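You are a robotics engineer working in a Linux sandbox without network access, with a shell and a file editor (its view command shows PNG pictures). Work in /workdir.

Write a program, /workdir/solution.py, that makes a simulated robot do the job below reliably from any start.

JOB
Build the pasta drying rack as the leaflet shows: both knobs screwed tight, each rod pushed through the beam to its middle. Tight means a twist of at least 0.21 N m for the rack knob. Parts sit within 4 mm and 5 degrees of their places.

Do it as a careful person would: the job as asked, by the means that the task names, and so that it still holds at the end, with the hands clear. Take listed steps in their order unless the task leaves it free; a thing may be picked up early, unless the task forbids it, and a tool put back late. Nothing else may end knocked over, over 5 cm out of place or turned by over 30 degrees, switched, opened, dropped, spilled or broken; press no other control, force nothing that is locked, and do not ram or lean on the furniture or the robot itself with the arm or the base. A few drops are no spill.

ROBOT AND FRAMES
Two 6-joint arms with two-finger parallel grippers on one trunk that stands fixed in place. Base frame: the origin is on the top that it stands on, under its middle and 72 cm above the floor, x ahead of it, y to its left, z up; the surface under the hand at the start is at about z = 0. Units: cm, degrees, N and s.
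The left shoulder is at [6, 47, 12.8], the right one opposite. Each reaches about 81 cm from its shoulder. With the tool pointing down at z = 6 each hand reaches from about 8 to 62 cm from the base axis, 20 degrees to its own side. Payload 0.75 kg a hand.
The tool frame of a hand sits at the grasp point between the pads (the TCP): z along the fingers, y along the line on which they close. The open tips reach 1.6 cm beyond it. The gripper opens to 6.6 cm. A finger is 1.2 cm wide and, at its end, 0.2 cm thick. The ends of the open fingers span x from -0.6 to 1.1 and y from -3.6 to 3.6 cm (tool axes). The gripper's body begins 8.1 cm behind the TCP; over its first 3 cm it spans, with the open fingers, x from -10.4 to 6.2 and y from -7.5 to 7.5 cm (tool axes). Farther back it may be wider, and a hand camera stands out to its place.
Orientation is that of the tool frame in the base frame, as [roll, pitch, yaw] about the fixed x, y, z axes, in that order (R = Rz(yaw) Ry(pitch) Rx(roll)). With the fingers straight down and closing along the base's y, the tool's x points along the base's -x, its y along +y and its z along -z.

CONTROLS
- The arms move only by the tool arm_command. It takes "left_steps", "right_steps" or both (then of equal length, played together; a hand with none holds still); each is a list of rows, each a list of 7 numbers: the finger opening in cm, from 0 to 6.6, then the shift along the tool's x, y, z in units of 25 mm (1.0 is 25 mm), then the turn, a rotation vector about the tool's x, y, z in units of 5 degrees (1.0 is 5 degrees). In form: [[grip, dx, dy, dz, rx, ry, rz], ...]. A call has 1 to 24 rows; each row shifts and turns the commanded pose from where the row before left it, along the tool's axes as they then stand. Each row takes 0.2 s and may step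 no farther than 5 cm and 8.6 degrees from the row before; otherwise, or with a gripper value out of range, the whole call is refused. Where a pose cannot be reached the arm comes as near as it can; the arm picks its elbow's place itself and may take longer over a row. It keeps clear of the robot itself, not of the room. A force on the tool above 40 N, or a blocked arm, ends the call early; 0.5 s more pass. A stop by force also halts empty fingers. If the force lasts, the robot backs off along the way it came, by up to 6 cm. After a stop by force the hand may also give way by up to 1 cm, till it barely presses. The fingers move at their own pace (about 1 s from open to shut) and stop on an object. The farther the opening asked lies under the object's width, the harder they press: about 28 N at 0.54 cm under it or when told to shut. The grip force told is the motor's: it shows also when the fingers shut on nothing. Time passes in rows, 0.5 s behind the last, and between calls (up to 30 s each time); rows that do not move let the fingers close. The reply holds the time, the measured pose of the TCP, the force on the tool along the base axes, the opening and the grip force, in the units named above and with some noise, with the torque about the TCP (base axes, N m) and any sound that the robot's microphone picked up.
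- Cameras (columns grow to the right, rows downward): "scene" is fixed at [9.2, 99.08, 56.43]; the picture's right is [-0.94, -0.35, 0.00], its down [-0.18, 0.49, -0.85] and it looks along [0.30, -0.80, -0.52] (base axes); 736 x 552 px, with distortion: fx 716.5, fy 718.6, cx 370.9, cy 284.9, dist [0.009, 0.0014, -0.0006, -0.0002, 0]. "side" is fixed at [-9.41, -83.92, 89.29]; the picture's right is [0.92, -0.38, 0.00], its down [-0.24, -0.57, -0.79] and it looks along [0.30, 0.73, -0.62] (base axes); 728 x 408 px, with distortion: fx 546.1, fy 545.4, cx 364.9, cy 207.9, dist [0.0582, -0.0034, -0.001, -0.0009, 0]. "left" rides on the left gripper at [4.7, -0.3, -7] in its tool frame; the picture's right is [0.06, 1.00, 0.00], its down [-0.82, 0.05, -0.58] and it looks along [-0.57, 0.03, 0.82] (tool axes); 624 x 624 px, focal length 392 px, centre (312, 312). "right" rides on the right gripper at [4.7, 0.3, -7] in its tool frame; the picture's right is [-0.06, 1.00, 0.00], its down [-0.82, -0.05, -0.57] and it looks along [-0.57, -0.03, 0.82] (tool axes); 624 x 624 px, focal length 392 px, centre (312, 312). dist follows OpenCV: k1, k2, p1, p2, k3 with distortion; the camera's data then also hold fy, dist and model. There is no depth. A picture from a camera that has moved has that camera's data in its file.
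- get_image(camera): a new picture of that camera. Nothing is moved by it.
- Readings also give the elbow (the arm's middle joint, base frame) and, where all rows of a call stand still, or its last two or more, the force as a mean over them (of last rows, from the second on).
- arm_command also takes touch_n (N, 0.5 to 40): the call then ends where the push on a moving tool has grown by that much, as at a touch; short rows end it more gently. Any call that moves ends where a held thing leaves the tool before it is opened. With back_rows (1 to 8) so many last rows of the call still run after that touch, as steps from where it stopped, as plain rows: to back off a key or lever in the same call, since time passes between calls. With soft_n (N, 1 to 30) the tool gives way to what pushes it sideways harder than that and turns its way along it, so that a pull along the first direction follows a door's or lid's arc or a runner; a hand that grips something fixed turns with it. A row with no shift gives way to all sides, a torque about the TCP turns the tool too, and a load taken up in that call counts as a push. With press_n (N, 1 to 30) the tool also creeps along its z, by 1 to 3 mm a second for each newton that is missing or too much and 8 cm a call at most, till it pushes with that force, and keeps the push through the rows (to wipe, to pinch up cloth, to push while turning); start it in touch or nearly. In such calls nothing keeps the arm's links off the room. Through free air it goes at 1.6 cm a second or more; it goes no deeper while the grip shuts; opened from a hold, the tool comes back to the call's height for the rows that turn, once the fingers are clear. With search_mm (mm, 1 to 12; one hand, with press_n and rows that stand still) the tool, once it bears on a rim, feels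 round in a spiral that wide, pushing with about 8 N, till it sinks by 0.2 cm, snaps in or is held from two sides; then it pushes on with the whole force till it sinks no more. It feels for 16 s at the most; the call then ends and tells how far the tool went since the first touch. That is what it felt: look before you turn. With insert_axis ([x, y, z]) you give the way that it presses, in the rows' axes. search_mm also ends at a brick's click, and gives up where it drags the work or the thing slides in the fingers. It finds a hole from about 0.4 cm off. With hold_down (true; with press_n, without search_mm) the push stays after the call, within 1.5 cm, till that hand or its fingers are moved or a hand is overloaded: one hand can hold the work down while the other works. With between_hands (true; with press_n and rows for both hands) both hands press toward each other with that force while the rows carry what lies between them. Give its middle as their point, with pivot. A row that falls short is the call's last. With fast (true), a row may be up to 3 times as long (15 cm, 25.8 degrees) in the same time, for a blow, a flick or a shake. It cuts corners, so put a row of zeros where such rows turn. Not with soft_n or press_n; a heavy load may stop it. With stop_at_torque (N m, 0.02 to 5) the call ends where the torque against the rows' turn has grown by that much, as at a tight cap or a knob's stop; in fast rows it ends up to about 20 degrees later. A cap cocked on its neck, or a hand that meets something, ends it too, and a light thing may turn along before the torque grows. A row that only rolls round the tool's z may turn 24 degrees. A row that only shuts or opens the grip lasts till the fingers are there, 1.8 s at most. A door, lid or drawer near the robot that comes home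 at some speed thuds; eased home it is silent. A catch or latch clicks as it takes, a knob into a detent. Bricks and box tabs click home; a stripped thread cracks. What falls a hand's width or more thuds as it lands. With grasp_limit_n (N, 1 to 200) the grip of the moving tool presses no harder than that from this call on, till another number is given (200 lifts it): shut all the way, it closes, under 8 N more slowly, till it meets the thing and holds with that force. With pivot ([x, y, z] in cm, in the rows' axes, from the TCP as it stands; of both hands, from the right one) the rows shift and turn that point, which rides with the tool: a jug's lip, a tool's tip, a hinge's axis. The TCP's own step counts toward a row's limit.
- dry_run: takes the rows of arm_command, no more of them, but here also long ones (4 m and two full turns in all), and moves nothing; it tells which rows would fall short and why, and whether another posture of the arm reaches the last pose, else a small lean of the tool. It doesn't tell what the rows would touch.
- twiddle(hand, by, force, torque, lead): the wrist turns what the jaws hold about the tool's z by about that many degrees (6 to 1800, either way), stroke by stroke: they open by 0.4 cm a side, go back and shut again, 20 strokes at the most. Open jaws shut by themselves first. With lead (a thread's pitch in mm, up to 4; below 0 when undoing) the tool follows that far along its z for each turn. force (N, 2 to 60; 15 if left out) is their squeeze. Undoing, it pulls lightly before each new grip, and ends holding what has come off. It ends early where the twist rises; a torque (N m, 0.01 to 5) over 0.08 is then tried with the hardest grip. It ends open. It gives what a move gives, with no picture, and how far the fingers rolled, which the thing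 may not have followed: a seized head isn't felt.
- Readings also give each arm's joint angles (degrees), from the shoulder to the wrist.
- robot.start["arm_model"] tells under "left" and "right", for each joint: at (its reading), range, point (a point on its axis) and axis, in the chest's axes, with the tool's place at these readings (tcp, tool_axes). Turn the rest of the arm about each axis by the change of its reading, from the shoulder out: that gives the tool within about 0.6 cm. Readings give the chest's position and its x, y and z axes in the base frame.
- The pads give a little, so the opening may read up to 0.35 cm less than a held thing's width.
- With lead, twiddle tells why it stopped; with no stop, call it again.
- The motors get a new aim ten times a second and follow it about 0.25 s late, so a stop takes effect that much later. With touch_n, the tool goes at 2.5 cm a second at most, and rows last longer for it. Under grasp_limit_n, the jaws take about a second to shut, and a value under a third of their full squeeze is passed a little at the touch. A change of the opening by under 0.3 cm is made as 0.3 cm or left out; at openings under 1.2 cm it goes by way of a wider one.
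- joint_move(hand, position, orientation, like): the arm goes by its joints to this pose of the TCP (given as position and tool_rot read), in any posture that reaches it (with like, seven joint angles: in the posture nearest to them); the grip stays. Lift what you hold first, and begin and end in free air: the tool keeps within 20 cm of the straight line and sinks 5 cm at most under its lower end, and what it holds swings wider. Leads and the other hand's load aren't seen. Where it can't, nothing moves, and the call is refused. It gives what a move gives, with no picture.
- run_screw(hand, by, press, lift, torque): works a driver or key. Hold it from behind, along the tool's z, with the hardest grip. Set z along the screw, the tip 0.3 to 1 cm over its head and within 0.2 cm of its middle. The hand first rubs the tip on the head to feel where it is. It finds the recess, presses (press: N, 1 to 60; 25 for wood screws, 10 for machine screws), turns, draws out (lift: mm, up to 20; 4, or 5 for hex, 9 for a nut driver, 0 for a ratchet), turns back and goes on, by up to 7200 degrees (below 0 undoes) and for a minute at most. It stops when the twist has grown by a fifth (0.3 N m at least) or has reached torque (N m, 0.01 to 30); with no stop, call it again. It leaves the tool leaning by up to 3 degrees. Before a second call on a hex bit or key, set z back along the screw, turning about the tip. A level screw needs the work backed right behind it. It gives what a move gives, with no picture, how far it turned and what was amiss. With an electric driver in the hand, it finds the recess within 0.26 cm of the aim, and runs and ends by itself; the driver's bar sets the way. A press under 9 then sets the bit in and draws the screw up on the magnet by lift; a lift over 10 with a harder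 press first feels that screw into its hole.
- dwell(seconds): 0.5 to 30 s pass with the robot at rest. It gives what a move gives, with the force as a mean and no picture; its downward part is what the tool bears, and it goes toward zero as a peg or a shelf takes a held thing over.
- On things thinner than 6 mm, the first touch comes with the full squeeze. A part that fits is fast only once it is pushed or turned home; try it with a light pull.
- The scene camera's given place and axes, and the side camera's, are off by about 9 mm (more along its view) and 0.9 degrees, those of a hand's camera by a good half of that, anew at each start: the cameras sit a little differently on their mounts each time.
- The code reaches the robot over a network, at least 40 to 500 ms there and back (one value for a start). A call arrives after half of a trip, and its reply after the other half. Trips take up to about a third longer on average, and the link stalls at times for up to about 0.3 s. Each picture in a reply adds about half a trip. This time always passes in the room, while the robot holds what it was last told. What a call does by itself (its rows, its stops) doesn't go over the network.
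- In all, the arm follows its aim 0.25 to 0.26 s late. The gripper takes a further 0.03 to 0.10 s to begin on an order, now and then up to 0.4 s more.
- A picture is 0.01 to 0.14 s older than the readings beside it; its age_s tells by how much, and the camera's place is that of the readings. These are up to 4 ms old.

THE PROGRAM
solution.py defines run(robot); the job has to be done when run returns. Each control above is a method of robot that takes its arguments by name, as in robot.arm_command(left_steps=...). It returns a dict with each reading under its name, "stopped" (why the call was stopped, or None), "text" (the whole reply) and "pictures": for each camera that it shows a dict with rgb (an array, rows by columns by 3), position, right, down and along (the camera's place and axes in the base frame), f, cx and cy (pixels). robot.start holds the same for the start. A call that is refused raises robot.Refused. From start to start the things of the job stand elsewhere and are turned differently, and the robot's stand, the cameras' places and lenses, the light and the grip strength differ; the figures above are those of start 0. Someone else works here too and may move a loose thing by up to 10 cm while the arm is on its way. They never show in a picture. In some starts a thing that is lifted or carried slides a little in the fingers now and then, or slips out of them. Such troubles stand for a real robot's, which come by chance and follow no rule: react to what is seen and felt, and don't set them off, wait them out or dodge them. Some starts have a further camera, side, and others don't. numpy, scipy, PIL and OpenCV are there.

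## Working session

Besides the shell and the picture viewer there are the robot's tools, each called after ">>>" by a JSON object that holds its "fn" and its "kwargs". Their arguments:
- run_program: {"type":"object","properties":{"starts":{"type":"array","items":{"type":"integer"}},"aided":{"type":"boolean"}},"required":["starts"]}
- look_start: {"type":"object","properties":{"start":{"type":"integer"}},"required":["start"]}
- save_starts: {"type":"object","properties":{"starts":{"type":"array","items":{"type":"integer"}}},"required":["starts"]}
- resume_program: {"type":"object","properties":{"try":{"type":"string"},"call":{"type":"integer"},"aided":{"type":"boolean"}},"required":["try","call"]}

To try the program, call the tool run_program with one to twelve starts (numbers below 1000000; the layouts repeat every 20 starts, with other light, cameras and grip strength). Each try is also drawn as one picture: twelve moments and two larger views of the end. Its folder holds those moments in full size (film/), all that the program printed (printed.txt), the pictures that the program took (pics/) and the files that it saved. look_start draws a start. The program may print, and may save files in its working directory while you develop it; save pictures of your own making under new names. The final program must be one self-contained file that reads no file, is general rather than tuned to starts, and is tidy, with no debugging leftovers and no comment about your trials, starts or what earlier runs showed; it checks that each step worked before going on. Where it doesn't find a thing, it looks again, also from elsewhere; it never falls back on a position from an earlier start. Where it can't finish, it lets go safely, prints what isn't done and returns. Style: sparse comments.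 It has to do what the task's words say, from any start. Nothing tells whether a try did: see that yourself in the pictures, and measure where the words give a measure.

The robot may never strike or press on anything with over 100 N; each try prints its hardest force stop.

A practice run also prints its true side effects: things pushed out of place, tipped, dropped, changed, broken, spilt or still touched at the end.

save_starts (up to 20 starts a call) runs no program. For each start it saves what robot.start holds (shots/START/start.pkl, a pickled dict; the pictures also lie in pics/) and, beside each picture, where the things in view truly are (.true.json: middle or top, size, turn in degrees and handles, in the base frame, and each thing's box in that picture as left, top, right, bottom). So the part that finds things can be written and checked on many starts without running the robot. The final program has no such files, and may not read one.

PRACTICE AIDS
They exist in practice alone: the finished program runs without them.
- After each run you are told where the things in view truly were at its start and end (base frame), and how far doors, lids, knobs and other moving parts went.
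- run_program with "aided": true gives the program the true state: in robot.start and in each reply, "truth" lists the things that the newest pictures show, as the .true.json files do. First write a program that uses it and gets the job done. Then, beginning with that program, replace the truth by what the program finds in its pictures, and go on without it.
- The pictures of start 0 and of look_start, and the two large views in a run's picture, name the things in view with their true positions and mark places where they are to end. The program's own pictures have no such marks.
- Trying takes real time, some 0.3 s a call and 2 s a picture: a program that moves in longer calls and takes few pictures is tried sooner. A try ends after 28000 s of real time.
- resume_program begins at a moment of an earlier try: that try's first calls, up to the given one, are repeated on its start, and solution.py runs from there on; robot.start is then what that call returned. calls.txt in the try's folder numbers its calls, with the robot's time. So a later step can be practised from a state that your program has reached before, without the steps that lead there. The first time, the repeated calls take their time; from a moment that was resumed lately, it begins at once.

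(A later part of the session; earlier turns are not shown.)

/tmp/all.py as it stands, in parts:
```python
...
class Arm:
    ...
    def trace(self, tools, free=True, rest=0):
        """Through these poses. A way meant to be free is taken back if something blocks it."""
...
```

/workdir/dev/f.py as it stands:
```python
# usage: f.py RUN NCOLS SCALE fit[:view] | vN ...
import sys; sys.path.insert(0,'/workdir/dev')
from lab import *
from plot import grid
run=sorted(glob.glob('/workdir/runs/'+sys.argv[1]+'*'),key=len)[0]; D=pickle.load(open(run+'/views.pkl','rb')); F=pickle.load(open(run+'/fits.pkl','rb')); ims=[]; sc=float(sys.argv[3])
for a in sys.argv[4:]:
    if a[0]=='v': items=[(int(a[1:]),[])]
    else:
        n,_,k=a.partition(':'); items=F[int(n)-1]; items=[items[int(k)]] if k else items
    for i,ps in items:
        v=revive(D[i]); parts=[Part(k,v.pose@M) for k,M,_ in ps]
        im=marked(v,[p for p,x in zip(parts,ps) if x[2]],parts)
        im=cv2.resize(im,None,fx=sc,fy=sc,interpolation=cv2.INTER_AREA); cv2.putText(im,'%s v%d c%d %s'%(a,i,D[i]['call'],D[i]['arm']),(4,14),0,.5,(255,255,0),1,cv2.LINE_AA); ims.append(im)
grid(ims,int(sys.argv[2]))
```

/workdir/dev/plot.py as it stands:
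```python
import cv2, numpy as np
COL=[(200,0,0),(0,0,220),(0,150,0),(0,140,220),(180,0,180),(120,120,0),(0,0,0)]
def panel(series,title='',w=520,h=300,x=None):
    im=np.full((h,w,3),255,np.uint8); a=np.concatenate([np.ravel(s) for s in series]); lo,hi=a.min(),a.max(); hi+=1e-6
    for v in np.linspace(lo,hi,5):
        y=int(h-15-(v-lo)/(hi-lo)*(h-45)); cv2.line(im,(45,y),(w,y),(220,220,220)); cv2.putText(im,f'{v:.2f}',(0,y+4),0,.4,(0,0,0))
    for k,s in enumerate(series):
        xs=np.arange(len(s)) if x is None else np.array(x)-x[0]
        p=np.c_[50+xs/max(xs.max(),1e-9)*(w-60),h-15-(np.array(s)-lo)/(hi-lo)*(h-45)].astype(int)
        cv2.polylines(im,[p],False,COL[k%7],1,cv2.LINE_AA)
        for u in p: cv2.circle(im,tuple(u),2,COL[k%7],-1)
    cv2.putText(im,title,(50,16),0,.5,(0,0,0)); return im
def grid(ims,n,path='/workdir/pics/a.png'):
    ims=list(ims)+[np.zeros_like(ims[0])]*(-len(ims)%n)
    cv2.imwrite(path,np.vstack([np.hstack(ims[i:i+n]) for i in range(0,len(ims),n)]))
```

View /workdir/pics/a.png

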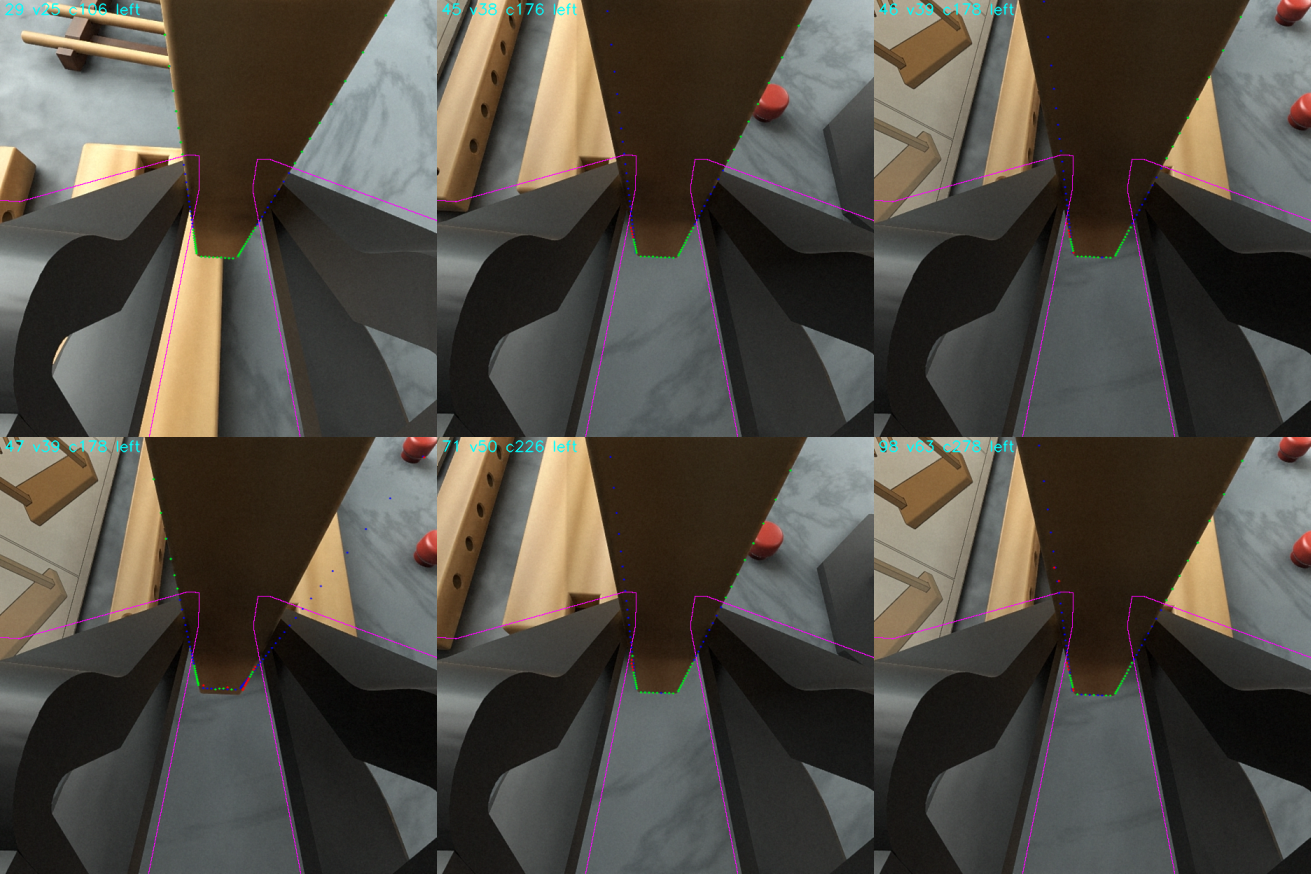

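```bash
cd /workdir; awk '$1>=268 && $1<=306' runs/041_start1/trace.txt | cut -c1-160; python3 - <<'E'
import glob,re,ast
import numpy as np
for f in sorted(glob.glob('/workdir/runs/041_start*/trace.txt')):
    L=[]
    for l in open(f):
        m=re.match(r'(\d+) (\w+) (\w) (\d+) ([\d.]+) (\[.*?\]) (\[.*?\]) F (\[.*?\]) w ([\d.]+) ([-\d.]+) (.*)',l)
        if not m: continue
        lag=m[11].strip('[] \n').split()
        if len(lag)!=6: continue
        L.append((int(m[1]),m[3],ast.literal_eval(m[7]),np.array(lag,float)))
    big=[(n,h) for n,h,q,lag in L if np.abs(lag-[0,.6,.2,0,.1,0]).max()>1.8]
    print(f.split('/')[-2],len(L),'max elbow',sorted(round(q[3]) for n,h,q,lag in L)[-1],'big lag',len(big),big[:12])
E
```

```text
269 arm l 5 563.3 [28.73, 54.79, 2.31] [-13.8, 14.9, 0.0, 120.2, -6.3, 77.7, 169.1] F [-0.1, 0.0, 2.3] w 4.2 0.1 [-0.2 -0.   1.5  0.2 -1.   0.1]
270 arm l 4 564.9 [28.29, 54.51, 1.52] [-13.4, 15.4, 0.0, 121.5, -6.3, 76.0, 168.4] F [0.1, 0.1, 1.4] w 4.2 0.1 [ 0.1 -0.2  1.2  0.3 -0.7 -0.2]
271 arm l 1 566.3 [28.25, 54.52, 1.47] [-13.4, 15.6, 0.0, 121.5, -6.4, 76.1, 168.5] F [1.3, 0.0, 4.2] w 2.13 31.3 [ 0.2 -0.1  1.3  0.3 -0.8  0. ]
272 arm l 4 567.9 [28.34, 54.43, 7.49] [-13.3, 8.5, 0.0, 117.5, -5.9, 88.1, 167.6] F [-0.3, 0.3, -4.4] w 2.13 31.0 [ 0.2 -0.1  1.3  0.3 -0.8  0. ]
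273 arm l 24 573.5 [31.06, 56.6, 12.6] [-44.6, 9.0, 0.0, 113.9, 32.9, 97.3, 40.4] F [-2.9, -1.9, -0.6] w 2.13 31.2 [-0.2  0.3  0.9  0.1 -0.3 -0.3]
274 arm l 1 574.5 [31.22, 56.77, 12.76] [-45.1, 9.0, 0.0, 113.8, 33.7, 97.4, 38.1] F [-1.4, -2.2, -1.5] w 2.13 31.1 [-0.2  0.3  0.9  0.1 -0.3 -0.3]
275 arm l 3 575.9 [31.44, 56.36, 12.95] [-44.3, 8.7, 0.0, 113.8, 34.0, 97.4, 38.2] F [2.1, 2.5, -1.6] w 2.13 30.7 [ 0.5  0.5  0.8  0.5 -0.2  0.1]
277 arm l 9 578.9 [41.61, 55.85, 12.71] [-34.9, 22.0, 0.0, 95.3, 41.6, 97.7, 48.3] F [-3.5, -1.9, -0.9] w 2.13 30.7 [ 0.5  0.5  0.7  0.6 -0.   0.3]
279 arm l 21 584.5 [22.51, 60.04, 7.85] [-14.5, -38.8, 0.0, 160.5, -41.2, 40.2, 80.4] F [6.8, 0.4, 1.1] w 2.17 31.3 [ 0.3  0.3  0.9  0.7 -0.1  0.1]
280 arm l 11 587.2 [22.82, 59.95, 3.74] [-13.7, -27.6, 0.0, 165.1, -58.3, 30.3, 100.8] F [-0.9, -8.5, 29.1] w 2.2 31.1 [ 0.6 -1.1  0.4 -0.7 -0.1 -1.4]
281 arm l 1 588.4 [21.88, 59.7, 2.73] [-13.8, -26.0, 0.0, 166.2, -58.7, 30.0, 95.9] F [2.2, 0.3, 0.9] w 4.23 0.1 [ 0.6 -1.1  0.4 -0.7 -0.1 -1.4]
282 arm l 6 590.4 [20.77, 57.29, 8.08] [-0.7, -44.4, 0.0, 161.9, -39.5, 52.9, 79.4] F [1.1, 1.4, -2.7] w 4.23 0.0 [ 0.6 -1.1  0.4 -0.7 -0.1 -1.4]
283 arm l 1 591.8 [20.75, 57.24, 8.11] [-0.3, -44.5, 0.0, 161.9, -39.5, 53.3, 79.9] F [1.5, 1.6, -2.3] w 6.61 0.1 [ 0.6 -1.1  0.4 -0.7 -0.1 -1.4]
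284 arm l 21 596.8 [38.66, 50.69, 34.98] [-12.9, -11.7, 0.0, 81.0, 10.8, 96.3, 142.0] F [-2.5, -1.3, -3.8] w 6.61 0.1 [ 0.6 -1.1  0.4 -0.7 -0.1 -1.4]
285 dwe l 0 598.0 [38.67, 50.69, 35.01] [-12.9, -11.6, 0.0, 80.9, 10.8, 96.3, 142.0] F [-2.4, -1.2, -3.1] w 6.61 0.1 [ 0.8  0.  -1.  -0.2  1.3 -0.6]
287 arm l 8 600.9 [18.3, 49.97, 35.17] [-32.7, -48.5, 0.0, 104.5, 12.5, 106.9, 146.6] F [0.9, 1.7, 2.0] w 6.61 0.0 [ 0.8  0.  -1.  -0.2  1.3 -0.6]
288 dwe l 0 602.1 [18.27, 49.95, 35.13] [-32.2, -48.5, 0.0, 104.6, 12.2, 106.9, 146.9] F [0.6, 1.2, 1.4] w 6.61 0.0 [ 2.3 -0.3 -1.8 -1.4  2.   0.6]
290 arm l 20 607.4 [19.8, 22.77, 34.24] [52.3, -21.0, 0.0, 90.9, 11.3, 96.3, 135.8] F [-1.4, 2.4, -2.7] w 6.61 0.1 [ 2.3 -0.3 -1.8 -1.4  2.   0.6]
291 dwe l 0 608.7 [19.81, 22.73, 34.26] [52.3, -21.0, 0.0, 90.8, 11.3, 96.2, 135.8] F [-1.2, 2.2, -1.4] w 6.61 0.1 [ 0.9  0.5 -2.2 -0.1  1.8 -0.7]
293 arm l 9 611.7 [40.76, 21.39, 34.76] [31.4, 7.1, 0.0, 60.1, 10.8, 95.6, 147.8] F [-3.8, 2.4, -2.8] w 6.61 0.1 [ 0.9  0.5 -2.2 -0.1  1.8 -0.7]
294 dwe l 0 613.0 [40.77, 21.39, 34.77] [31.4, 7.1, 0.0, 60.0, 10.8, 95.6, 147.9] F [-3.3, 2.9, -3.2] w 6.61 0.0 [ 0.2  0.4 -2.6  0.9  2.3 -1. ]
296 arm l 24 619.0 [27.67, 54.55, 30.67] [-21.0, -25.1, 0.0, 99.4, 2.1, 101.7, -7.2] F [3.4, 1.0, 1.3] w 6.61 0.0 [ 0.2  0.4 -2.6  0.9  2.3 -1. ]
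297 arm l 6 621.0 [24.47, 56.11, 29.65] [-27.2, -28.9, 0.0, 104.1, 1.0, 102.4, -25.5] F [3.7, 1.2, 2.1] w 6.61 0.0 [ 0.2  0.4 -2.6  0.9  2.3 -1. ]
298 arm r 20 625.8 [35.15, -8.25, 32.69] [50.1, 20.0, 0.0, 44.8, 7.3, 99.2, 154.4] F [-4.0, -4.6, -5.4] w 6.61 0.0 [-0.1  0.2 -0.1  0.1  0.4  0.1]
299 dwe l 0 627.0 [24.42, 56.09, 29.62] [-27.2, -28.9, 0.0, 104.2, 1.0, 102.4, -25.5] F [1.4, 0.2, 1.0] w 6.61 0.0 [ 1.7 -0.3 -1.4 -0.5  2.1  0.4]
301 arm r 9 630.1 [27.42, -25.01, 33.14] [40.7, -15.8, 0.0, 88.1, 7.8, 94.7, 148.9] F [2.4, 2.6, 3.2] w 6.61 0.1 [-0.1  0.7 -0.3  0.1  0.6  0.1]
302 dwe l 0 631.4 [24.38, 56.08, 29.6] [-27.2, -29.0, 0.0, 104.3, 1.0, 102.4, -25.5] F [1.2, 0.5, 0.9] w 6.61 0.2 [ 1.7 -0.3 -1.4 -0.5  2.1  0.4]
304 arm r 23 637.2 [26.28, -26.4, 24.02] [46.0, -13.1, 0.0, 101.9, -0.8, 91.5, 45.5] F [-0.1, -0.2, 1.9] w 6.61 0.0 [-0.   0.9 -0.4 -0.   0.7 -0.2]
305 arm l 7 641.4 [23.6, 58.13, 30.77] [-57.7, -29.8, 0.0, 106.6, 27.3, 103.7, -57.0] F [2.1, 1.9, 2.3] w 6.61 0.0 [ 1.7 -0.3 -1.4 -0.5  2.1  0.4]
306 dwe l 0 642.7 [23.61, 58.1, 30.77] [-57.7, -29.8, 0.0, 106.7, 27.4, 103.7, -57.0] F [1.2, 1.9, 1.6] w 6.61 0.0 [ 2.5 -0.1 -1.7 -0.5  2.6  0.4]
041_start1 262 max elbow 166 big lag 39 [(210, 'l'), (212, 'l'), (288, 'l'), (290, 'l'), (291, 'l'), (293, 'l'), (294, 'l'), (296, 'l'), (297, 'l'), (299, 'l'), (302, 'l'), (305, 'l')]
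041_start10 782 max elbow 149 big lag 6 [(769, 'l'), (770, 'l'), (771, 'l'), (772, 'l'), (936, 'l'), (938, 'l')]
041_start12 916 max elbow 152 big lag 8 [(491, 'l'), (493, 'l'), (1089, 'l'), (1090, 'l'), (1091, 'l'), (1092, 'l'), (1093, 'l'), (1094, 'l')]
041_start13 771 max elbow 145 big lag 7 [(575, 'l'), (577, 'l'), (714, 'l'), (716, 'l'), (928, 'l'), (930, 'l'), (931, 'l')]
041_start15 820 max elbow 149 big lag 0 []
041_start17 600 max elbow 142 big lag 8 [(715, 'l'), (717, 'l'), (737, 'l'), (739, 'l'), (760, 'l'), (762, 'l'), (781, 'l'), (783, 'l')]
041_start19 700 max elbow 150 big lag 14 [(351, 'l'), (352, 'l'), (353, 'l'), (354, 'l'), (355, 'l'), (356, 'l'), (357, 'l'), (358, 'l'), (359, 'l'), (656, 'r'), (659, 'r'), (774, 'r')]
041_start4 1019 max elbow 125 big lag 16 [(328, 'l'), (330, 'l'), (331, 'l'), (494, 'l'), (496, 'l'), (602, 'l'), (604, 'l'), (779, 'l'), (781, 'l'), (1171, 'l'), (1173, 'l'), (1174, 'l')]
041_start6 819 max elbow 140 big lag 9 [(215, 'l'), (217, 'l'), (465, 'l'), (466, 'l'), (467, 'l'), (468, 'l'), (786, 'l'), (788, 'l'), (789, 'l')]
041_start9 859 max elbow 144 big lag 13 [(164, 'l'), (166, 'l'), (167, 'l'), (169, 'l'), (170, 'l'), (171, 'l'), (1020, 'l'), (1022, 'l'), (1044, 'l'), (1047, 'l'), (1051, 'l'), (1058, 'l')]
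```

```bash
cd /workdir; for s in 4; do echo "=========== $s"; grep -v "^ *$" runs/041_start$s/printed.txt | sed -n '/## the right post/,$p' | grep -v "found rod\|found knob\|found beam" | cut -c1-150 | awk '!/in hand/ || ++n%3==1' | head -75; done; tail -30 runs/041_start4/printed.txt | grep -v "^ *$" | cut -c1-200 | tail -12
```

```text
=========== 4
## the right post
f17   locate post 0.99 102 [-0.02  0.03  0.01]
f17   stud 0.3
f18   locate post 1.0 79 [ 0.07 -0.01 -0.01]
f18   grasp off [ 0.12 -0.05  0.12 -0.01  0.09 -0.1 ] t 229.7
f19   in hand post 0 0.67 22 [-0.03  0.09 -0.01 -0.24  2.41  0.11]
f22   in hand post 10 0.38 13 [-0.59 -0.01 -0.09  0.08 -2.9  -0.05]
f25   in hand post -16 0.12 4 [ 0.97  0.24 -0.13 -0.25 13.99  0.09]
the right post: cannot see how the post sits in the hand
f40   found post 0.98 [31.94 33.24  1.1 ]
f63   found post 0.99 [31.96 33.23  1.11]
f88   found post 0.99 [31.97 33.23  1.12]
f97   rack 0.9 273 [-0.08 -0.06 -0.03 -0.03 -0.   -0.02]
f98   inspect post -14.0 25 0.14 0.3 [ 0.07 -0.01  0.    0.25 -0.04  0.21]
f113   found post 0.99 [31.96 33.22  1.1 ]
f137   found post 0.99 [31.95 33.22  1.11]
f160   found post 0.99 [31.94 33.22  1.11]
f169   locate post 1.0 110 [-0.02  0.03  0.  ]
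f169   stud 0.3
f170   locate post 0.99 82 [ 0.02 -0.04 -0.02]
f170   grasp off [ 0.06 -0.05  0.14  0.12 -0.11 -0.15] t 533.4
f171   in hand post 0 0.9 53 [ 0.02 -0.05 -0.4  -0.19 -0.31  0.13]
f174   rack 1.0 94 [-0.05  0.01  0.04 -0.01  0.    0.07]
f174   foot [0.06 0.22 0.83]
f175   in hand post 0 0.94 49 [ 0.01 -0.04 -0.48 -0.3  -0.41  0.18]
f178   rack 0.99 94 [-0.02 -0.01  0.05 -0.01  0.   -0.01]
f178   foot [ 0.06 -0.11  0.39]
f179   in hand post 0 0.96 51 [-0.05 -0.05 -0.27 -0.35 -0.44  0.18]
f182   rack 0.98 92 [ 0.   -0.01  0.06 -0.02  0.    0.01]
f182   foot [-0.04  0.02  0.55]
f183   in hand post 0 0.96 51 [ 0.01 -0.04 -0.28 -0.38 -0.19  0.2 ]
f186   rack 0.99 92 [ 0.01 -0.02  0.03 -0.01 -0.   -0.03]
f186   foot [-0.03  0.07  0.54]
the right post: the post does not go in
f200   found post 0.99 [31.99 33.38  1.1 ]
f223   found post 1.0 [31.99 33.39  1.11]
f246   found post 0.99 [31.99 33.38  1.11]
f255   rack 0.92 271 [-0.09 -0.03  0.02 -0.01  0.    0.02]
f256   inspect post -14.0 17 0.1 0.11 [ 0.02 -0.21 -0.41 -0.13 -0.23  0.49]
f271   found post 0.97 [31.99 33.4   1.09]
f293   found post 0.97 [31.98 33.4   1.09]
f314   found post 0.97 [31.98 33.39  1.1 ]
f323   locate post 0.99 123 [0.01 0.02 0.01]
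f323   stud 0
f323   stud 0.3
f324   locate post 0.99 83 [-0.02 -0.05 -0.02]
f324   grasp off [-0.13  0.05  0.06 -0.03  0.09  0.2 ] t 937.3
f325   in hand post 0 0.98 50 [ 0.04 -0.02 -0.39 -0.54 -0.31  0.27]
f328   rack 0.98 98 [-0.05  0.01  0.06 -0.02  0.    0.01]
f328   foot [ 0.07  0.05 -0.94]
f329   rack 0.77 255 [ 0.   -0.04 -0.01 -0.01  0.    0.08]
f330   inspect post -14.0 183 0.78 0.07 [ 0.07  0.04  0.04 -0.23  0.15 -0.68]
== checkpoint c2 call 489 t 991.4
## the left post
the left post: there is no post that can be taken
f394   rack 0.91 283 [-0.05 -0.04  0.07 -0.03 -0.02 -0.04]
f395   inspect post 14.0 13 0.08 0.13 [-0.02 -0.04 -0.1   0.1  -0.19  0.  ]
the left post: there is no post that can be taken
f526   rack 0.92 329 [-0.05  0.    0.05 -0.04 -0.02 -0.04]
f527   inspect post 14.0 14 0.08 0.12 [ 0.   -0.05 -0.16  0.09 -0.19  0.23]
the left post: there is no post that can be taken
f654   rack 0.91 362 [-0.05  0.01  0.04 -0.06  0.   -0.05]
f655   inspect post 14.0 18 0.11 0.11 [ 0.06 -0.13  0.3   0.42  0.16 -0.07]
the left post: there is no post that can be taken
f784   rack 0.92 294 [-0.07 -0.01  0.05 -0.03 -0.01  0.  ]
f785   inspect post 14.0 16 0.1 0.1 [ 0.06 -0.05 -0.    0.14 -0.07 -0.29]
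the left post: there is no post that can be taken
f908   rack 0.9 340 [-0.05  0.03  0.04 -0.04 -0.01 -0.05]
f909   inspect post 14.0 17 0.1 0.12 [-0.03 -0.05 -0.12  0.05 -0.21 -0.03]
the left post: there is no post that can be taken
f1036   rack 0.89 354 [-0.08 -0.03  0.03 -0.05 -0.02 -0.08]
f1037   inspect post 14.0 16 0.09 0.1 [ 0.06 -0.1   0.3   0.41 -0.02 -0.18]
the left post: there is no post that can be taken
f1166   rack 0.91 365 [-0.06 -0.01  0.04 -0.05 -0.01 -0.01]
f1167   inspect post 14.0 19 0.11 0.11 [ 0.01 -0.03 -0.12  0.1   0.01  0.09]
f1212   found knob 0.89 [21.05  4.43  1.13]
f1213   found beam 0.96 [46.61 13.32  1.4 ]
f1229   found rod 0.91 [ 37.24 -32.87   1.7 ]
f1229   found rod 0.9 [ 34.9  -12.98   1.71]
f1229   found rod 0.9 [ 36.75 -20.82   1.69]
f1229   found rod 0.9 [ 36.55 -24.88   1.7 ]
f1229   found rod 0.89 [ 35.92 -16.89   1.71]
f1229   found rod 0.85 [35.16 -8.92  1.7 ]
f1229   found rod 0.77 [ 37.27 -28.84   1.71]
the left post: there is no post that can be taken
GAVE UP the left post
real 2281 cpu 246 t 2841.9 
```

View /workdir/runs/041_start4/film.png

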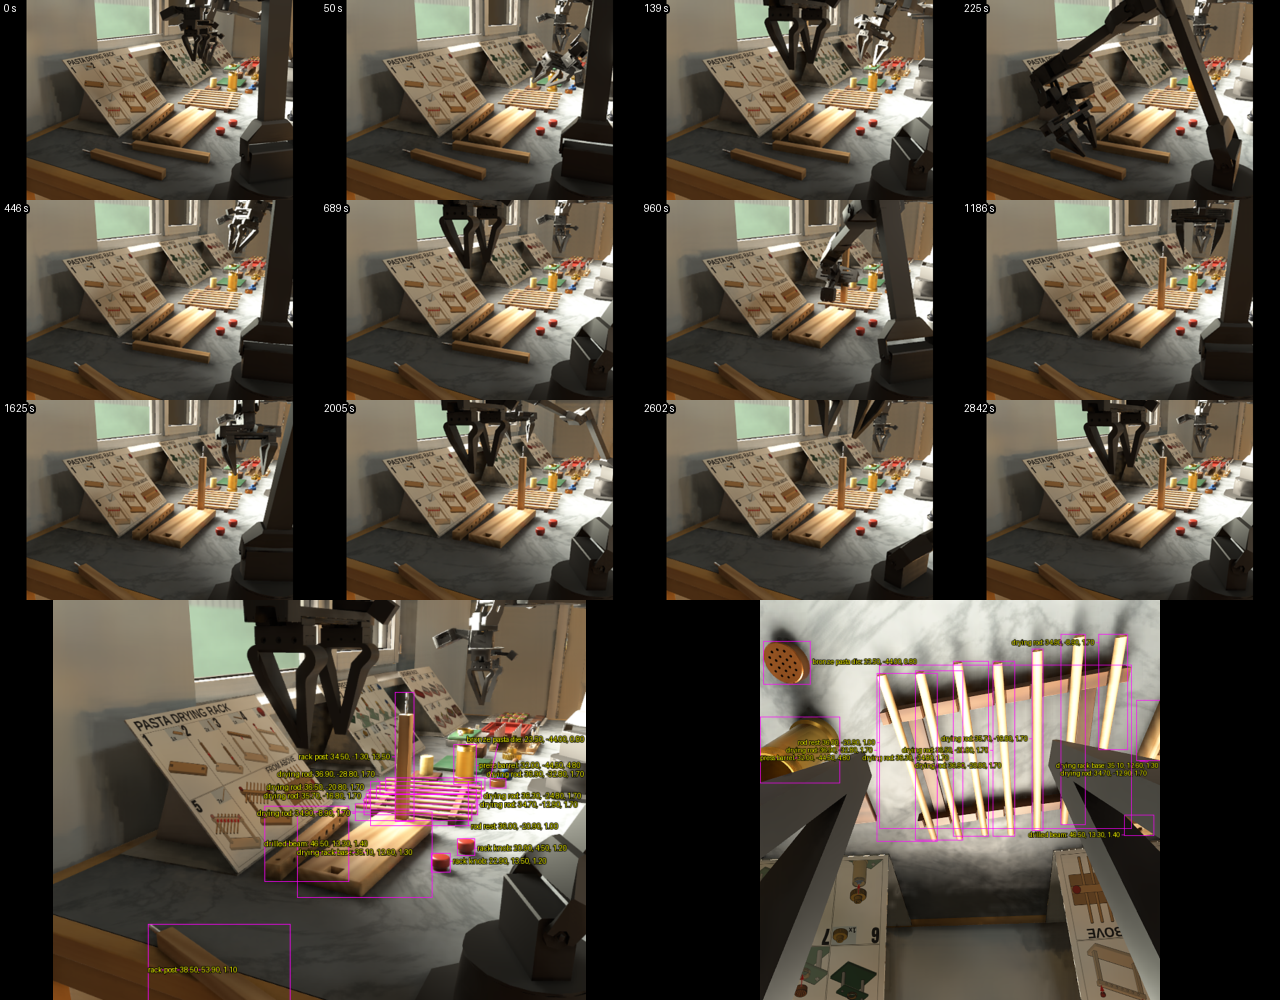

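```bash
cd /workdir; awk '$5>533 && $5<600' runs/041_start4/trace.txt | cut -c1-160 | head -32; python3 dev/f.py 041_start4 3 0.7 19 171 174 329
```

```text
256 arm l 3 533.4 [27.8, 32.86, 2.09] [21.1, 18.2, 0.0, 117.2, 15.8, 78.7, -163.2] F [1.2, -0.9, 0.1] w 4.2 0.0 [ 0.1  0.3  0.5  0.  -0.3 -0. ]
257 arm l 1 534.7 [27.83, 32.91, 2.09] [21.0, 18.2, 0.0, 117.2, 15.8, 78.6, -163.5] F [0.9, -1.1, 2.2] w 2.12 32.8 [ 0.1  0.4  0.5  0.1 -0.4 -0.1]
258 arm l 4 536.2 [27.67, 33.01, 7.51] [21.0, 11.8, 0.0, 114.2, 15.5, 88.8, -160.7] F [-0.8, -0.4, -3.7] w 2.12 33.1 [ 0.1  0.4  0.5  0.1 -0.4 -0.1]
259 arm l 24 541.8 [32.37, 19.67, 11.48] [28.9, 1.0, 0.0, 119.4, 43.4, 54.8, -51.2] F [4.3, -1.9, -1.6] w 2.12 33.2 [ 0.2  1.5  0.6  0.1 -0.4 -0. ]
260 arm l 24 547.3 [30.39, 8.41, 14.18] [42.1, 5.0, 0.0, 116.5, 66.7, 42.1, 49.5] F [-1.8, 2.8, 0.0] w 2.12 32.8 [ 0.2  1.5  0.6  0.1 -0.4 -0. ]
261 arm l 7 549.3 [29.57, 5.69, 14.33] [45.6, 7.1, 0.0, 115.2, 72.6, 39.4, 77.6] F [-2.0, 3.3, -0.1] w 2.12 33.1 [ 0.2  1.5  0.6  0.1 -0.4 -0. ]
262 arm l 3 550.6 [29.86, 5.71, 13.83] [45.5, 7.8, 0.0, 115.1, 72.5, 38.9, 78.0] F [-3.2, 2.3, -1.4] w 2.12 33.0 [ 0.1  0.7  0.7 -0.2 -0.   0.5]
264 arm l 9 553.4 [39.71, 5.12, 13.92] [36.8, 20.4, 0.0, 95.5, 63.7, 48.3, 83.5] F [-3.2, 2.1, -1.0] w 2.12 32.4 [ 0.1  0.7  0.7 -0.2 -0.1  0.5]
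266 arm l 9 556.3 [34.82, -2.73, 12.36] [48.7, 24.6, 0.0, 92.3, 65.5, 38.1, 89.2] F [-3.0, 2.8, 0.7] w 2.12 33.3 [-0.3  0.7  1.1 -0.5 -0.5  0.7]
268 arm l 7 558.9 [34.51, -0.36, 9.6] [46.5, 24.6, 0.0, 98.2, 71.6, 39.0, 79.9] F [3.0, -3.8, -1.9] w 2.12 33.7 [-0.2  0.8  0.6 -0.  -0.7  0. ]
269 arm l 4 560.4 [34.71, -0.21, 10.19] [46.5, 23.5, 0.0, 98.7, 71.5, 38.1, 80.0] F [4.0, -3.2, -2.4] w 2.12 33.2 [-0.1  2.1  0.5 -0.2 -0.2  0.2]
270 arm l 3 561.7 [34.56, -0.4, 10.39] [46.6, 23.5, 0.0, 98.5, 71.5, 38.4, 80.1] F [-0.2, 0.3, -2.3] w 2.12 33.0 [ 0.   2.   0.7 -0.2 -0.3  0.4]
271 arm l 3 563.0 [34.51, -0.52, 10.47] [46.9, 23.5, 0.0, 98.3, 71.0, 38.1, 80.9] F [-0.9, 0.7, -2.6] w 2.12 33.8 [ 0.1  1.9  0.7 -0.2 -0.2  0.5]
272 arm l 5 564.7 [34.75, -0.48, 10.62] [46.6, 23.5, 0.0, 98.3, 72.0, 38.2, 79.6] F [1.7, -1.9, -0.6] w 2.12 33.0 [-0.   1.9  0.7  0.  -0.3  0.2]
273 arm l 9 567.2 [34.68, -0.42, 13.02] [46.5, 21.1, 0.0, 96.9, 67.6, 39.7, 85.4] F [1.0, -1.1, -4.7] w 2.12 33.0 [-0.   1.9  0.7  0.  -0.3  0.2]
274 arm l 8 569.5 [29.76, 5.61, 14.08] [45.5, 7.6, 0.0, 115.1, 73.1, 39.0, 77.8] F [4.4, -3.8, -1.7] w 2.12 32.8 [-0.   1.9  0.7  0.  -0.3  0.2]
276 arm l 9 572.2 [39.85, 5.64, 14.76] [36.2, 19.3, 0.0, 95.5, 62.8, 49.0, 84.0] F [-3.5, 2.6, -1.4] w 2.12 32.6 [-0.1  1.6  0.8 -0.9 -0.4  0.9]
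278 arm l 9 575.1 [34.39, -2.7, 12.56] [48.9, 24.2, 0.0, 92.4, 65.0, 38.7, 89.7] F [-2.0, 3.1, -0.2] w 2.12 33.3 [ 0.1  0.8  1.2 -0.7 -0.5  1.1]
280 arm l 7 577.5 [34.84, -0.53, 10.19] [46.5, 24.2, 0.0, 97.5, 70.5, 38.6, 81.5] F [2.7, -2.8, -2.1] w 2.12 33.5 [-0.   0.6  1.  -0.1 -0.3  0.4]
281 arm l 4 579.2 [34.57, -0.28, 10.5] [46.5, 23.3, 0.0, 98.4, 70.9, 38.6, 80.8] F [3.5, -4.9, -2.4] w 2.12 33.0 [ 0.   1.9  0.5  0.1 -0.2  0. ]
282 arm l 3 580.5 [34.72, -0.42, 10.8] [46.5, 23.3, 0.0, 98.0, 70.9, 38.6, 80.8] F [-0.5, 0.7, -2.8] w 2.12 33.1 [ 0.1  1.9  0.6  0.1 -0.2  0.1]
283 arm l 3 581.8 [34.64, -0.31, 10.59] [46.5, 23.3, 0.0, 98.4, 70.9, 38.5, 80.7] F [2.1, -2.4, -2.4] w 2.12 33.1 [ 0.1  1.9  0.5  0.  -0.1  0.2]
284 arm l 3 583.1 [34.58, -0.48, 10.69] [46.7, 23.3, 0.0, 98.5, 71.8, 38.2, 80.4] F [0.8, 0.3, -1.4] w 2.12 33.0 [ 0.1  1.9  0.5 -0.  -0.1  0.5]
285 arm l 8 585.4 [34.5, -0.39, 10.51] [46.7, 23.2, 0.0, 99.1, 73.1, 37.9, 79.0] F [1.5, -1.7, 0.1] w 2.12 33.2 [ 0.1  1.9  0.5 -0.  -0.1  0.5]
286 arm l 9 587.8 [34.43, -0.43, 12.94] [46.9, 20.9, 0.0, 97.4, 67.9, 39.2, 85.8] F [0.3, -1.4, -3.8] w 2.12 33.2 [ 0.1  1.9  0.5 -0.  -0.1  0.5]
287 arm l 8 590.1 [29.81, 5.85, 14.38] [45.2, 7.1, 0.0, 115.1, 72.4, 39.5, 78.8] F [3.4, -4.5, -2.6] w 2.12 32.9 [ 0.1  1.9  0.5 -0.  -0.1  0.5]
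289 arm l 9 592.9 [39.64, 5.39, 15.06] [36.7, 19.0, 0.0, 95.2, 61.7, 48.7, 85.2] F [-3.9, 2.3, -1.3] w 2.12 33.0 [ 0.3  1.6  0.9 -1.   0.1  1.1]
291 arm l 9 595.7 [34.35, -2.78, 12.24] [49.0, 24.5, 0.0, 92.9, 66.5, 38.1, 88.6] F [-2.6, 4.2, -0.7] w 2.12 33.3 [-0.1  0.5  1.1  0.1 -0.4  0.3]
293 arm l 6 598.0 [34.62, -0.54, 9.78] [46.8, 24.5, 0.0, 97.8, 70.5, 38.5, 81.2] F [4.3, -3.8, -2.3] w 2.12 32.6 [-0.2  0.6  1.2 -0.6 -0.6  0.7]
294 arm l 4 599.5 [34.64, -0.41, 10.51] [46.7, 23.4, 0.0, 98.2, 70.6, 38.3, 80.8] F [3.7, -4.0, -3.1] w 2.12 33.7 [-0.2  2.   1.  -0.5 -0.4  0.5]
```

View /workdir/pics/a.png

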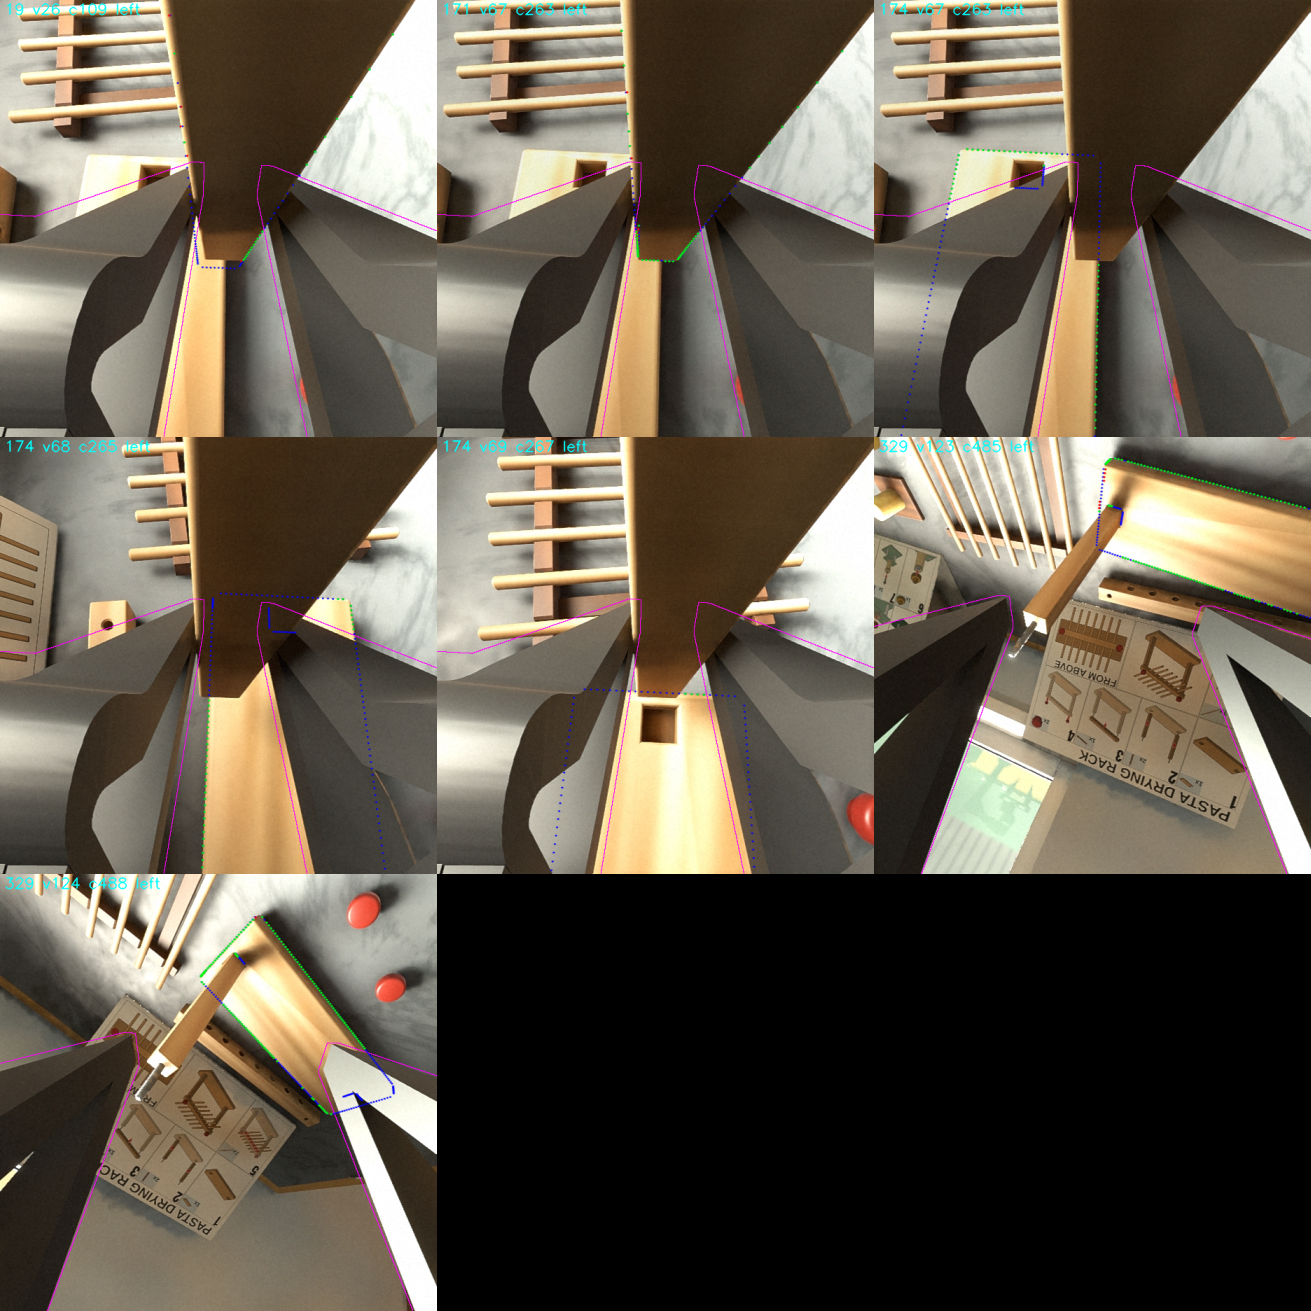

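```bash
cd /workdir; for s in 12; do echo "=========== $s"; grep -v "^ *$" runs/041_start$s/printed.txt | sed -n '/## finding/,$p' | grep -v "found rod\|found knob\|found beam\| rack 0.[89]\| rack 1.0\| beam 0.[789]\|in hand .* 0 [01].[089]\|stud 0.[23]\|stroke" | cut -c1-130 | head -100; done
```

```text
=========== 12
## finding the parts
f22   found post 0.85 [26.4 53.3  1.1]
f45   found post 0.82 [26.45 53.29  1.09]
f69   found post 0.83 [26.46 53.28  1.1 ]
f69   found post 0.71 [27.78 43.62  1.13]
== checkpoint c1 call 127 t 289.6
## the right post
f77   locate post 0.69 78 [ 0.05 -0.    0.01]
f78   locate post 0.69 78 [ 0.04 -0.    0.01]
the right post: the post is not where it was
f93   found post 0.86 [26.41 53.3   1.1 ]
f93   found post 0.7 [27.75 43.63  1.13]
f104   inspect post -14.0 10 0.05 0.3 [-0.    0.05 -0.    0.13  0.01 -0.05]
f105   locate post 0.79 99 [ 0.05 -0.    0.01]
f106   locate post 1.0 73 [-0.09 -0.01 -0.01]
f106   grasp off [-0.03 -0.04  0.09 -0.15 -0.17  0.39] t 370.6
f110   foot [ 0.03 -0.01 -1.07]
f112   inspect post -14.0 211 0.92 0.07 [ 0.2  -0.01 -0.07 -0.18  0.26 -1.15]
== checkpoint c2 call 197 t 424.5
## the left post
f113   locate post 0.63 70 [0.06 0.   0.  ]
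f114   locate post 0.62 69 [0.06 0.   0.  ]
the left post: the post is not where it was
f128   found post 0.8 [27.78 43.64  1.11]
f137   inspect post 14.0 15 0.09 0.12 [ 0.04 -0.01  0.04 -0.09 -0.07  0.03]
f138   locate post 0.67 84 [ 0.    0.01 -0.  ]
f139   locate post 0.67 85 [ 0.    0.01 -0.  ]
the left post: the post is not where it was
f155   found post 0.76 [27.81 43.62  1.12]
f164   inspect post 14.0 9 0.05 0.19 [ 0.09  0.02 -0.03  0.1  -0.05 -0.17]
f165   locate post 0.65 75 [-0.02  0.01 -0.  ]
f166   locate post 0.61 70 [-0.02  0.01 -0.01]
the left post: the post is not where it was
f180   found post 0.76 [27.79 43.61  1.12]
f189   inspect post 14.0 10 0.06 0.17 [ 0.06  0.03  0.01 -0.22 -0.02 -0.14]
f190   locate post 0.63 79 [-0.02  0.03 -0.01]
f191   locate post 0.64 81 [-0.02  0.03 -0.01]
the left post: the post is not where it was
f205   found post 0.77 [27.78 43.61  1.12]
f214   inspect post 14.0 8 0.05 0.14 [ 0.02  0.05 -0.04 -0.01 -0.07  0.03]
f215   locate post 0.68 86 [0.04 0.03 0.  ]
f216   locate post 0.65 82 [ 0.04  0.03 -0.  ]
the left post: the post is not where it was
f230   found post 0.73 [27.79 43.62  1.11]
f239   inspect post 14.0 8 0.05 0.16 [ 0.03  0.04 -0.01 -0.   -0.06 -0.08]
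f240   locate post 0.66 83 [ 0.02  0.01 -0.  ]
f241   locate post 0.67 84 [ 0.02  0.01 -0.  ]
the left post: the post is not where it was
f255   found post 0.77 [27.78 43.61  1.12]
f264   inspect post 14.0 11 0.07 0.17 [ 0.01  0.09 -0.07 -0.01  0.14  0.01]
f265   locate post 0.61 71 [ 0.01  0.02 -0.  ]
f266   locate post 0.62 72 [0.   0.02 0.  ]
the left post: the post is not where it was
f280   found post 0.77 [27.78 43.61  1.11]
f289   inspect post 14.0 9 0.06 0.14 [ 0.05  0.07 -0.01 -0.01  0.01 -0.02]
f290   locate post 0.71 79 [0.02 0.02 0.  ]
f291   locate post 0.85 61 [-0.07 -0.05 -0.01]
f291   grasp off [-0.11 -0.08  0.08  0.   -0.07  0.05] t 864.3
f295   foot [ 0.08  0.12 -1.03]
f297   inspect post 14.0 185 0.83 0.07 [ 0.08  0.03 -0.05 -0.08  0.28 -1.16]
== checkpoint c3 call 447 t 922.4
## bringing the base within reach
f309   slide [0.  3.5 0. ] 2.24 -90
== checkpoint c4 call 482 t 998.0
## the beam
f313   inspect post -14.0 262 0.92 0.09 [ 0.15 -0.   -0.03 -0.07  0.39 -0.43]
f315   inspect post 14.0 201 0.9 0.07 [ 0.1   0.01 -0.07 -0.04  0.47 -1.83]
f317   grasp off [-0.14  0.01  0.01  0.12 -0.23  0.1 ] t 1043.5
f318   watch 0.91 0.95 [ 0.06  0.   -0.08 -0.37  0.06  0.19] [0.01 0.03 0.01 0.06 0.29 0.04]
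f319   watch 0.89 0.95 [ 0.   -0.05 -0.01  0.06 -0.12  0.03] [0.01 0.03 0.01 0.06 0.25 0.04]
f320   watch 0.91 0.95 [ 0.    0.05  0.01 -0.08 -0.04 -0.  ] [0.01 0.02 0.01 0.06 0.26 0.04]
f320   beam off [ 0.04  0.07  2.62 -0.12 -0.09 -0.08]
f323   inspect beam 0 319 0.88 0.04 [ 0.07  0.18  0.03 -0.14  0.1   0.03]
== checkpoint c5 call 538 t 1096.9
## the right knob
f324   locate knob 0.86 48 [-0.   -0.06  0.  ]
f325   locate knob 0.8 45 [-0.02  0.09  0.02]
f325   grasp off [ 0.01  0.02  0.03  0.1   0.02 -0.05] t 1113.0
f325   stop left True 6.4 24 [ 0.25  4.69 -3.26]
the right knob: the left arm did not get to [30. 10. 31.]
f325   anchor left True [ 0.16 -0.09  0.03  0.32  0.51  0.01]
f339   inspect knob -14.0 0 0.0 0.5 [ 0.  0.  0. -0. -0.  0.]
f340   locate knob 0.86 48 [ 0.   -0.03  0.  ]
the right knob: no clear way for the left arm
f354   inspect knob -14.0 0 0.0 0.5 [ 0. -0. -0.  0. -0. -0.]
f355   locate knob 0.86 48 [-0.01 -0.03  0.  ]
f356   locate knob 0.83 48 [-0.    0.08  0.02]
f356   grasp off [-0.06  0.04 -0.    0.1   0.07 -0.3 ] t 1298.5
f359   knob at [ -0.02 -13.99   3.09]
f359   stop left True 1.7 24 [ 0.31 -0.46 -1.58]
f359   anchor left True [-0.04 -0.1   0.48 -0.59  0.29 -0.45]
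f363   inspect knob -14.0 60 0.54 0.05 [-0.02 -0.04 -0.17  0.09 -0.01 -0.  ]
== checkpoint c6 call 707 t 1488.8
## the left knob
f364   locate knob 0.89 50 [ 0.02 -0.06  0.  ]
f365   locate knob 0.86 48 [-0.01  0.04  0.01]
f365   grasp off [-0.    0.18 -0.02 -0.07  0.14  0.16] t 1507.6
f368   knob at [-0.06 13.95  2.99]
f368   stop left False 6.6 24 [-0.19 -0.2  -0.64]
f368   anchor left True [ 0.02 -0.05  0.26 -0.44 -0.01 -0.05]
```

```bash
cd /workdir; grep -v "^ *$" runs/041_start12/printed.txt | sed -n '/## rod 1/,$p' | grep -v "found rod\|found knob\|found beam\| rack 0.[89]\| rack 1.0\| beam 0.[789]\|in hand .* 0 [01].[089]\|stud 0.[23]\|stroke\|locate rod 0.[89]\|locate rod 1\|grasp off\|roll" | cut -c1-130 | head -40;  awk '$5>1110 && $5<1135' runs/041_start12/trace.txt | cut -c1-160; python3 dev/f.py 041_start12 3 0.7 77 113 265 291
```

```text
## rod 1
f384   gives [22.    0.04 22.    0.17  2.    1.61  3.    2.27]
f394   inspect rod 10.8 167 0.95 0.09 [-2.74  0.06 -0.02 -0.   -1.5  -1.23]
rod 1: not right yet
f411   inspect rod 10.8 157 0.9 0.08 [-2.74  0.06 -0.02 -0.   -1.44 -1.23]
f421   inspect rod 10.8 174 0.93 0.1 [-0.51  0.02 -0.02  0.    0.33 -0.27]
rod 1: not right yet
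f438   inspect rod 10.8 198 0.9 0.12 [-0.48  0.02 -0.02 -0.    0.23 -0.36]
f448   inspect rod 10.8 181 0.93 0.11 [-0.05  0.03 -0.02 -0.    0.29 -0.25]
== checkpoint c8 call 935 t 1952.5
## rod 2
f460   gives [17.    0.15  5.    0.86  2.    1.55  0.    2.24]
f470   inspect rod 7.2 179 0.98 0.12 [ 0.01  0.03 -0.02  0.    0.56  0.23]
== checkpoint c9 call 975 t 2035.6
## rod 3
f476   in hand rod 0 0.77 68 [-0.1   0.05  0.04 -0.04  0.07  0.22]
f482   gives [20.    0.09  4.    0.84  2.    1.59  2.    2.23]
f492   inspect rod 3.6 179 0.9 0.11 [ 0.11  0.05 -0.02  0.    0.43 -0.28]
== checkpoint c10 call 1016 t 2125.8
## rod 4
f497   beam 0.67 28 [ 0.13  0.06 -0.01 -0.02  0.1   0.04]
f498   in hand rod 0 0.72 59 [ 0.1   0.07  0.11 -0.06 -0.81  0.36]
f499   in hand rod 5 0.51 43 [-0.04  0.07 -0.24 -0.07  2.35  0.4 ]
f500   in hand rod -5 0.69 59 [ 0.12  0.07  0.26 -0.06 -2.47  0.46]
f501   in hand rod 10 0.45 38 [-0.1   0.09 -0.81 -0.12  7.58  0.59]
f502   in hand rod -10 0.52 35 [-0.14  0.03  0.94 -0.01 -9.13  0.06]
f503   in hand rod 16 0.43 36 [-0.17  0.1  -1.08 -0.17 13.25  0.79]
f504   in hand rod -16 0.37 28 [ -0.1    0.04   0.89   0.01 -15.79  -0.15]
f505   in hand rod 23 0.34 26 [-0.21  0.1  -1.2  -0.24 20.7   1.  ]
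f506   in hand rod -23 0.28 19 [ -0.2    0.03   1.17   0.02 -21.44  -0.3 ]
rod 4: cannot see how the rod sits in the hand
f522   inspect rod 0.0 14 0.09 0.06 [ 3.15  0.01 -0.   -0.    0.47  1.38]
f527   beam 0.29 9 [-0.16  0.19 -0.06  0.    0.06 -0.05]
rod 4: the rack is not where it was
f542   inspect rod 0.0 21 0.12 0.05 [ 3.14  0.01 -0.   -0.    0.6   0.39]
f542   stop left True 5.1 24 [-12.96  12.48   9.05]
rod 4: the left arm did not get to [24. -9. 19.]
f542   anchor left True [-0.23  0.12  0.07 -0.48 -0.41 -0.16]
f557   inspect rod 0.0 12 0.08 0.25 [-4.93  0.01 -0.   -0.    0.61  1.64]
f560   in hand rod 0 0.58 52 [ 0.08  0.1   0.34 -0.1   0.18  0.61]
546 arm l 6 1111.5 [21.24, 36.46, 3.04] [34.3, -18.7, 0.0, 150.8, 0.5, 47.2, -18.0] F [0.3, 0.0, 2.6] w 4.98 0.0 [ 0.8  0.3  0.  -0.2  0.2  1.1]
547 arm l 4 1113.0 [21.19, 36.55, 2.39] [34.1, -17.7, 0.0, 151.6, 0.5, 45.3, -18.2] F [0.8, -0.9, 2.6] w 4.98 0.1 [ 0.8  0.6 -0.1 -0.3  0.3  1.1]
548 arm l 1 1114.4 [21.15, 36.63, 2.31] [34.1, -17.7, 0.0, 151.9, 0.3, 45.0, -17.8] F [0.6, -0.2, 5.9] w 2.88 32.7 [ 0.9  0.6 -0.1 -0.3  0.3  1.3]
549 arm l 5 1116.1 [21.15, 36.64, 8.46] [34.4, -27.8, 0.0, 145.0, 0.0, 61.7, -17.3] F [0.6, 1.3, -2.4] w 2.88 33.3 [ 0.9  0.6 -0.1 -0.3  0.3  1.3]
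550 arm l 24 1122.5 [7.43, 29.0, 37.42] [84.4, -65.3, 0.0, 122.7, 1.1, 61.1, -34.1] F [0.2, -0.4, -1.7] w 2.88 33.3 [ 0.6  0.5 -0.2  0.1  0.2  0.7]
551 joi l 0 1123.9 [7.18, 29.19, 37.34] [82.9, -65.7, 0.0, 122.8, 3.4, 61.5, -35.5] F [0.3, -0.2, 2.1] w 2.88 33.0 [ 0.6  0.5 -0.2  0.1  0.2  0.7]
552 arm l 24 1130.4 [18.59, 34.72, 8.0] [39.7, -28.8, 0.0, 146.8, 4.6, 61.4, -19.2] F [-1.5, 1.9, 0.4] w 2.88 33.2 [ 0.6  0.5 -0.2  0.1  0.2  0.7]
553 arm l 2 1131.5 [20.71, 36.44, 7.33] [35.3, -26.6, 0.0, 146.6, 0.4, 59.3, -17.0] F [-2.9, 1.9, -0.8] w 2.88 32.9 [ 0.6  0.5 -0.2  0.1  0.2  0.7]
554 arm l 10 1134.3 [21.17, 36.86, 2.41] [33.6, -18.1, 0.0, 152.0, 0.2, 45.4, -17.9] F [-0.2, 0.0, 1.2] w 2.88 33.6 [-0.5  0.3  0.2  0.   0.1 -0.1]
```

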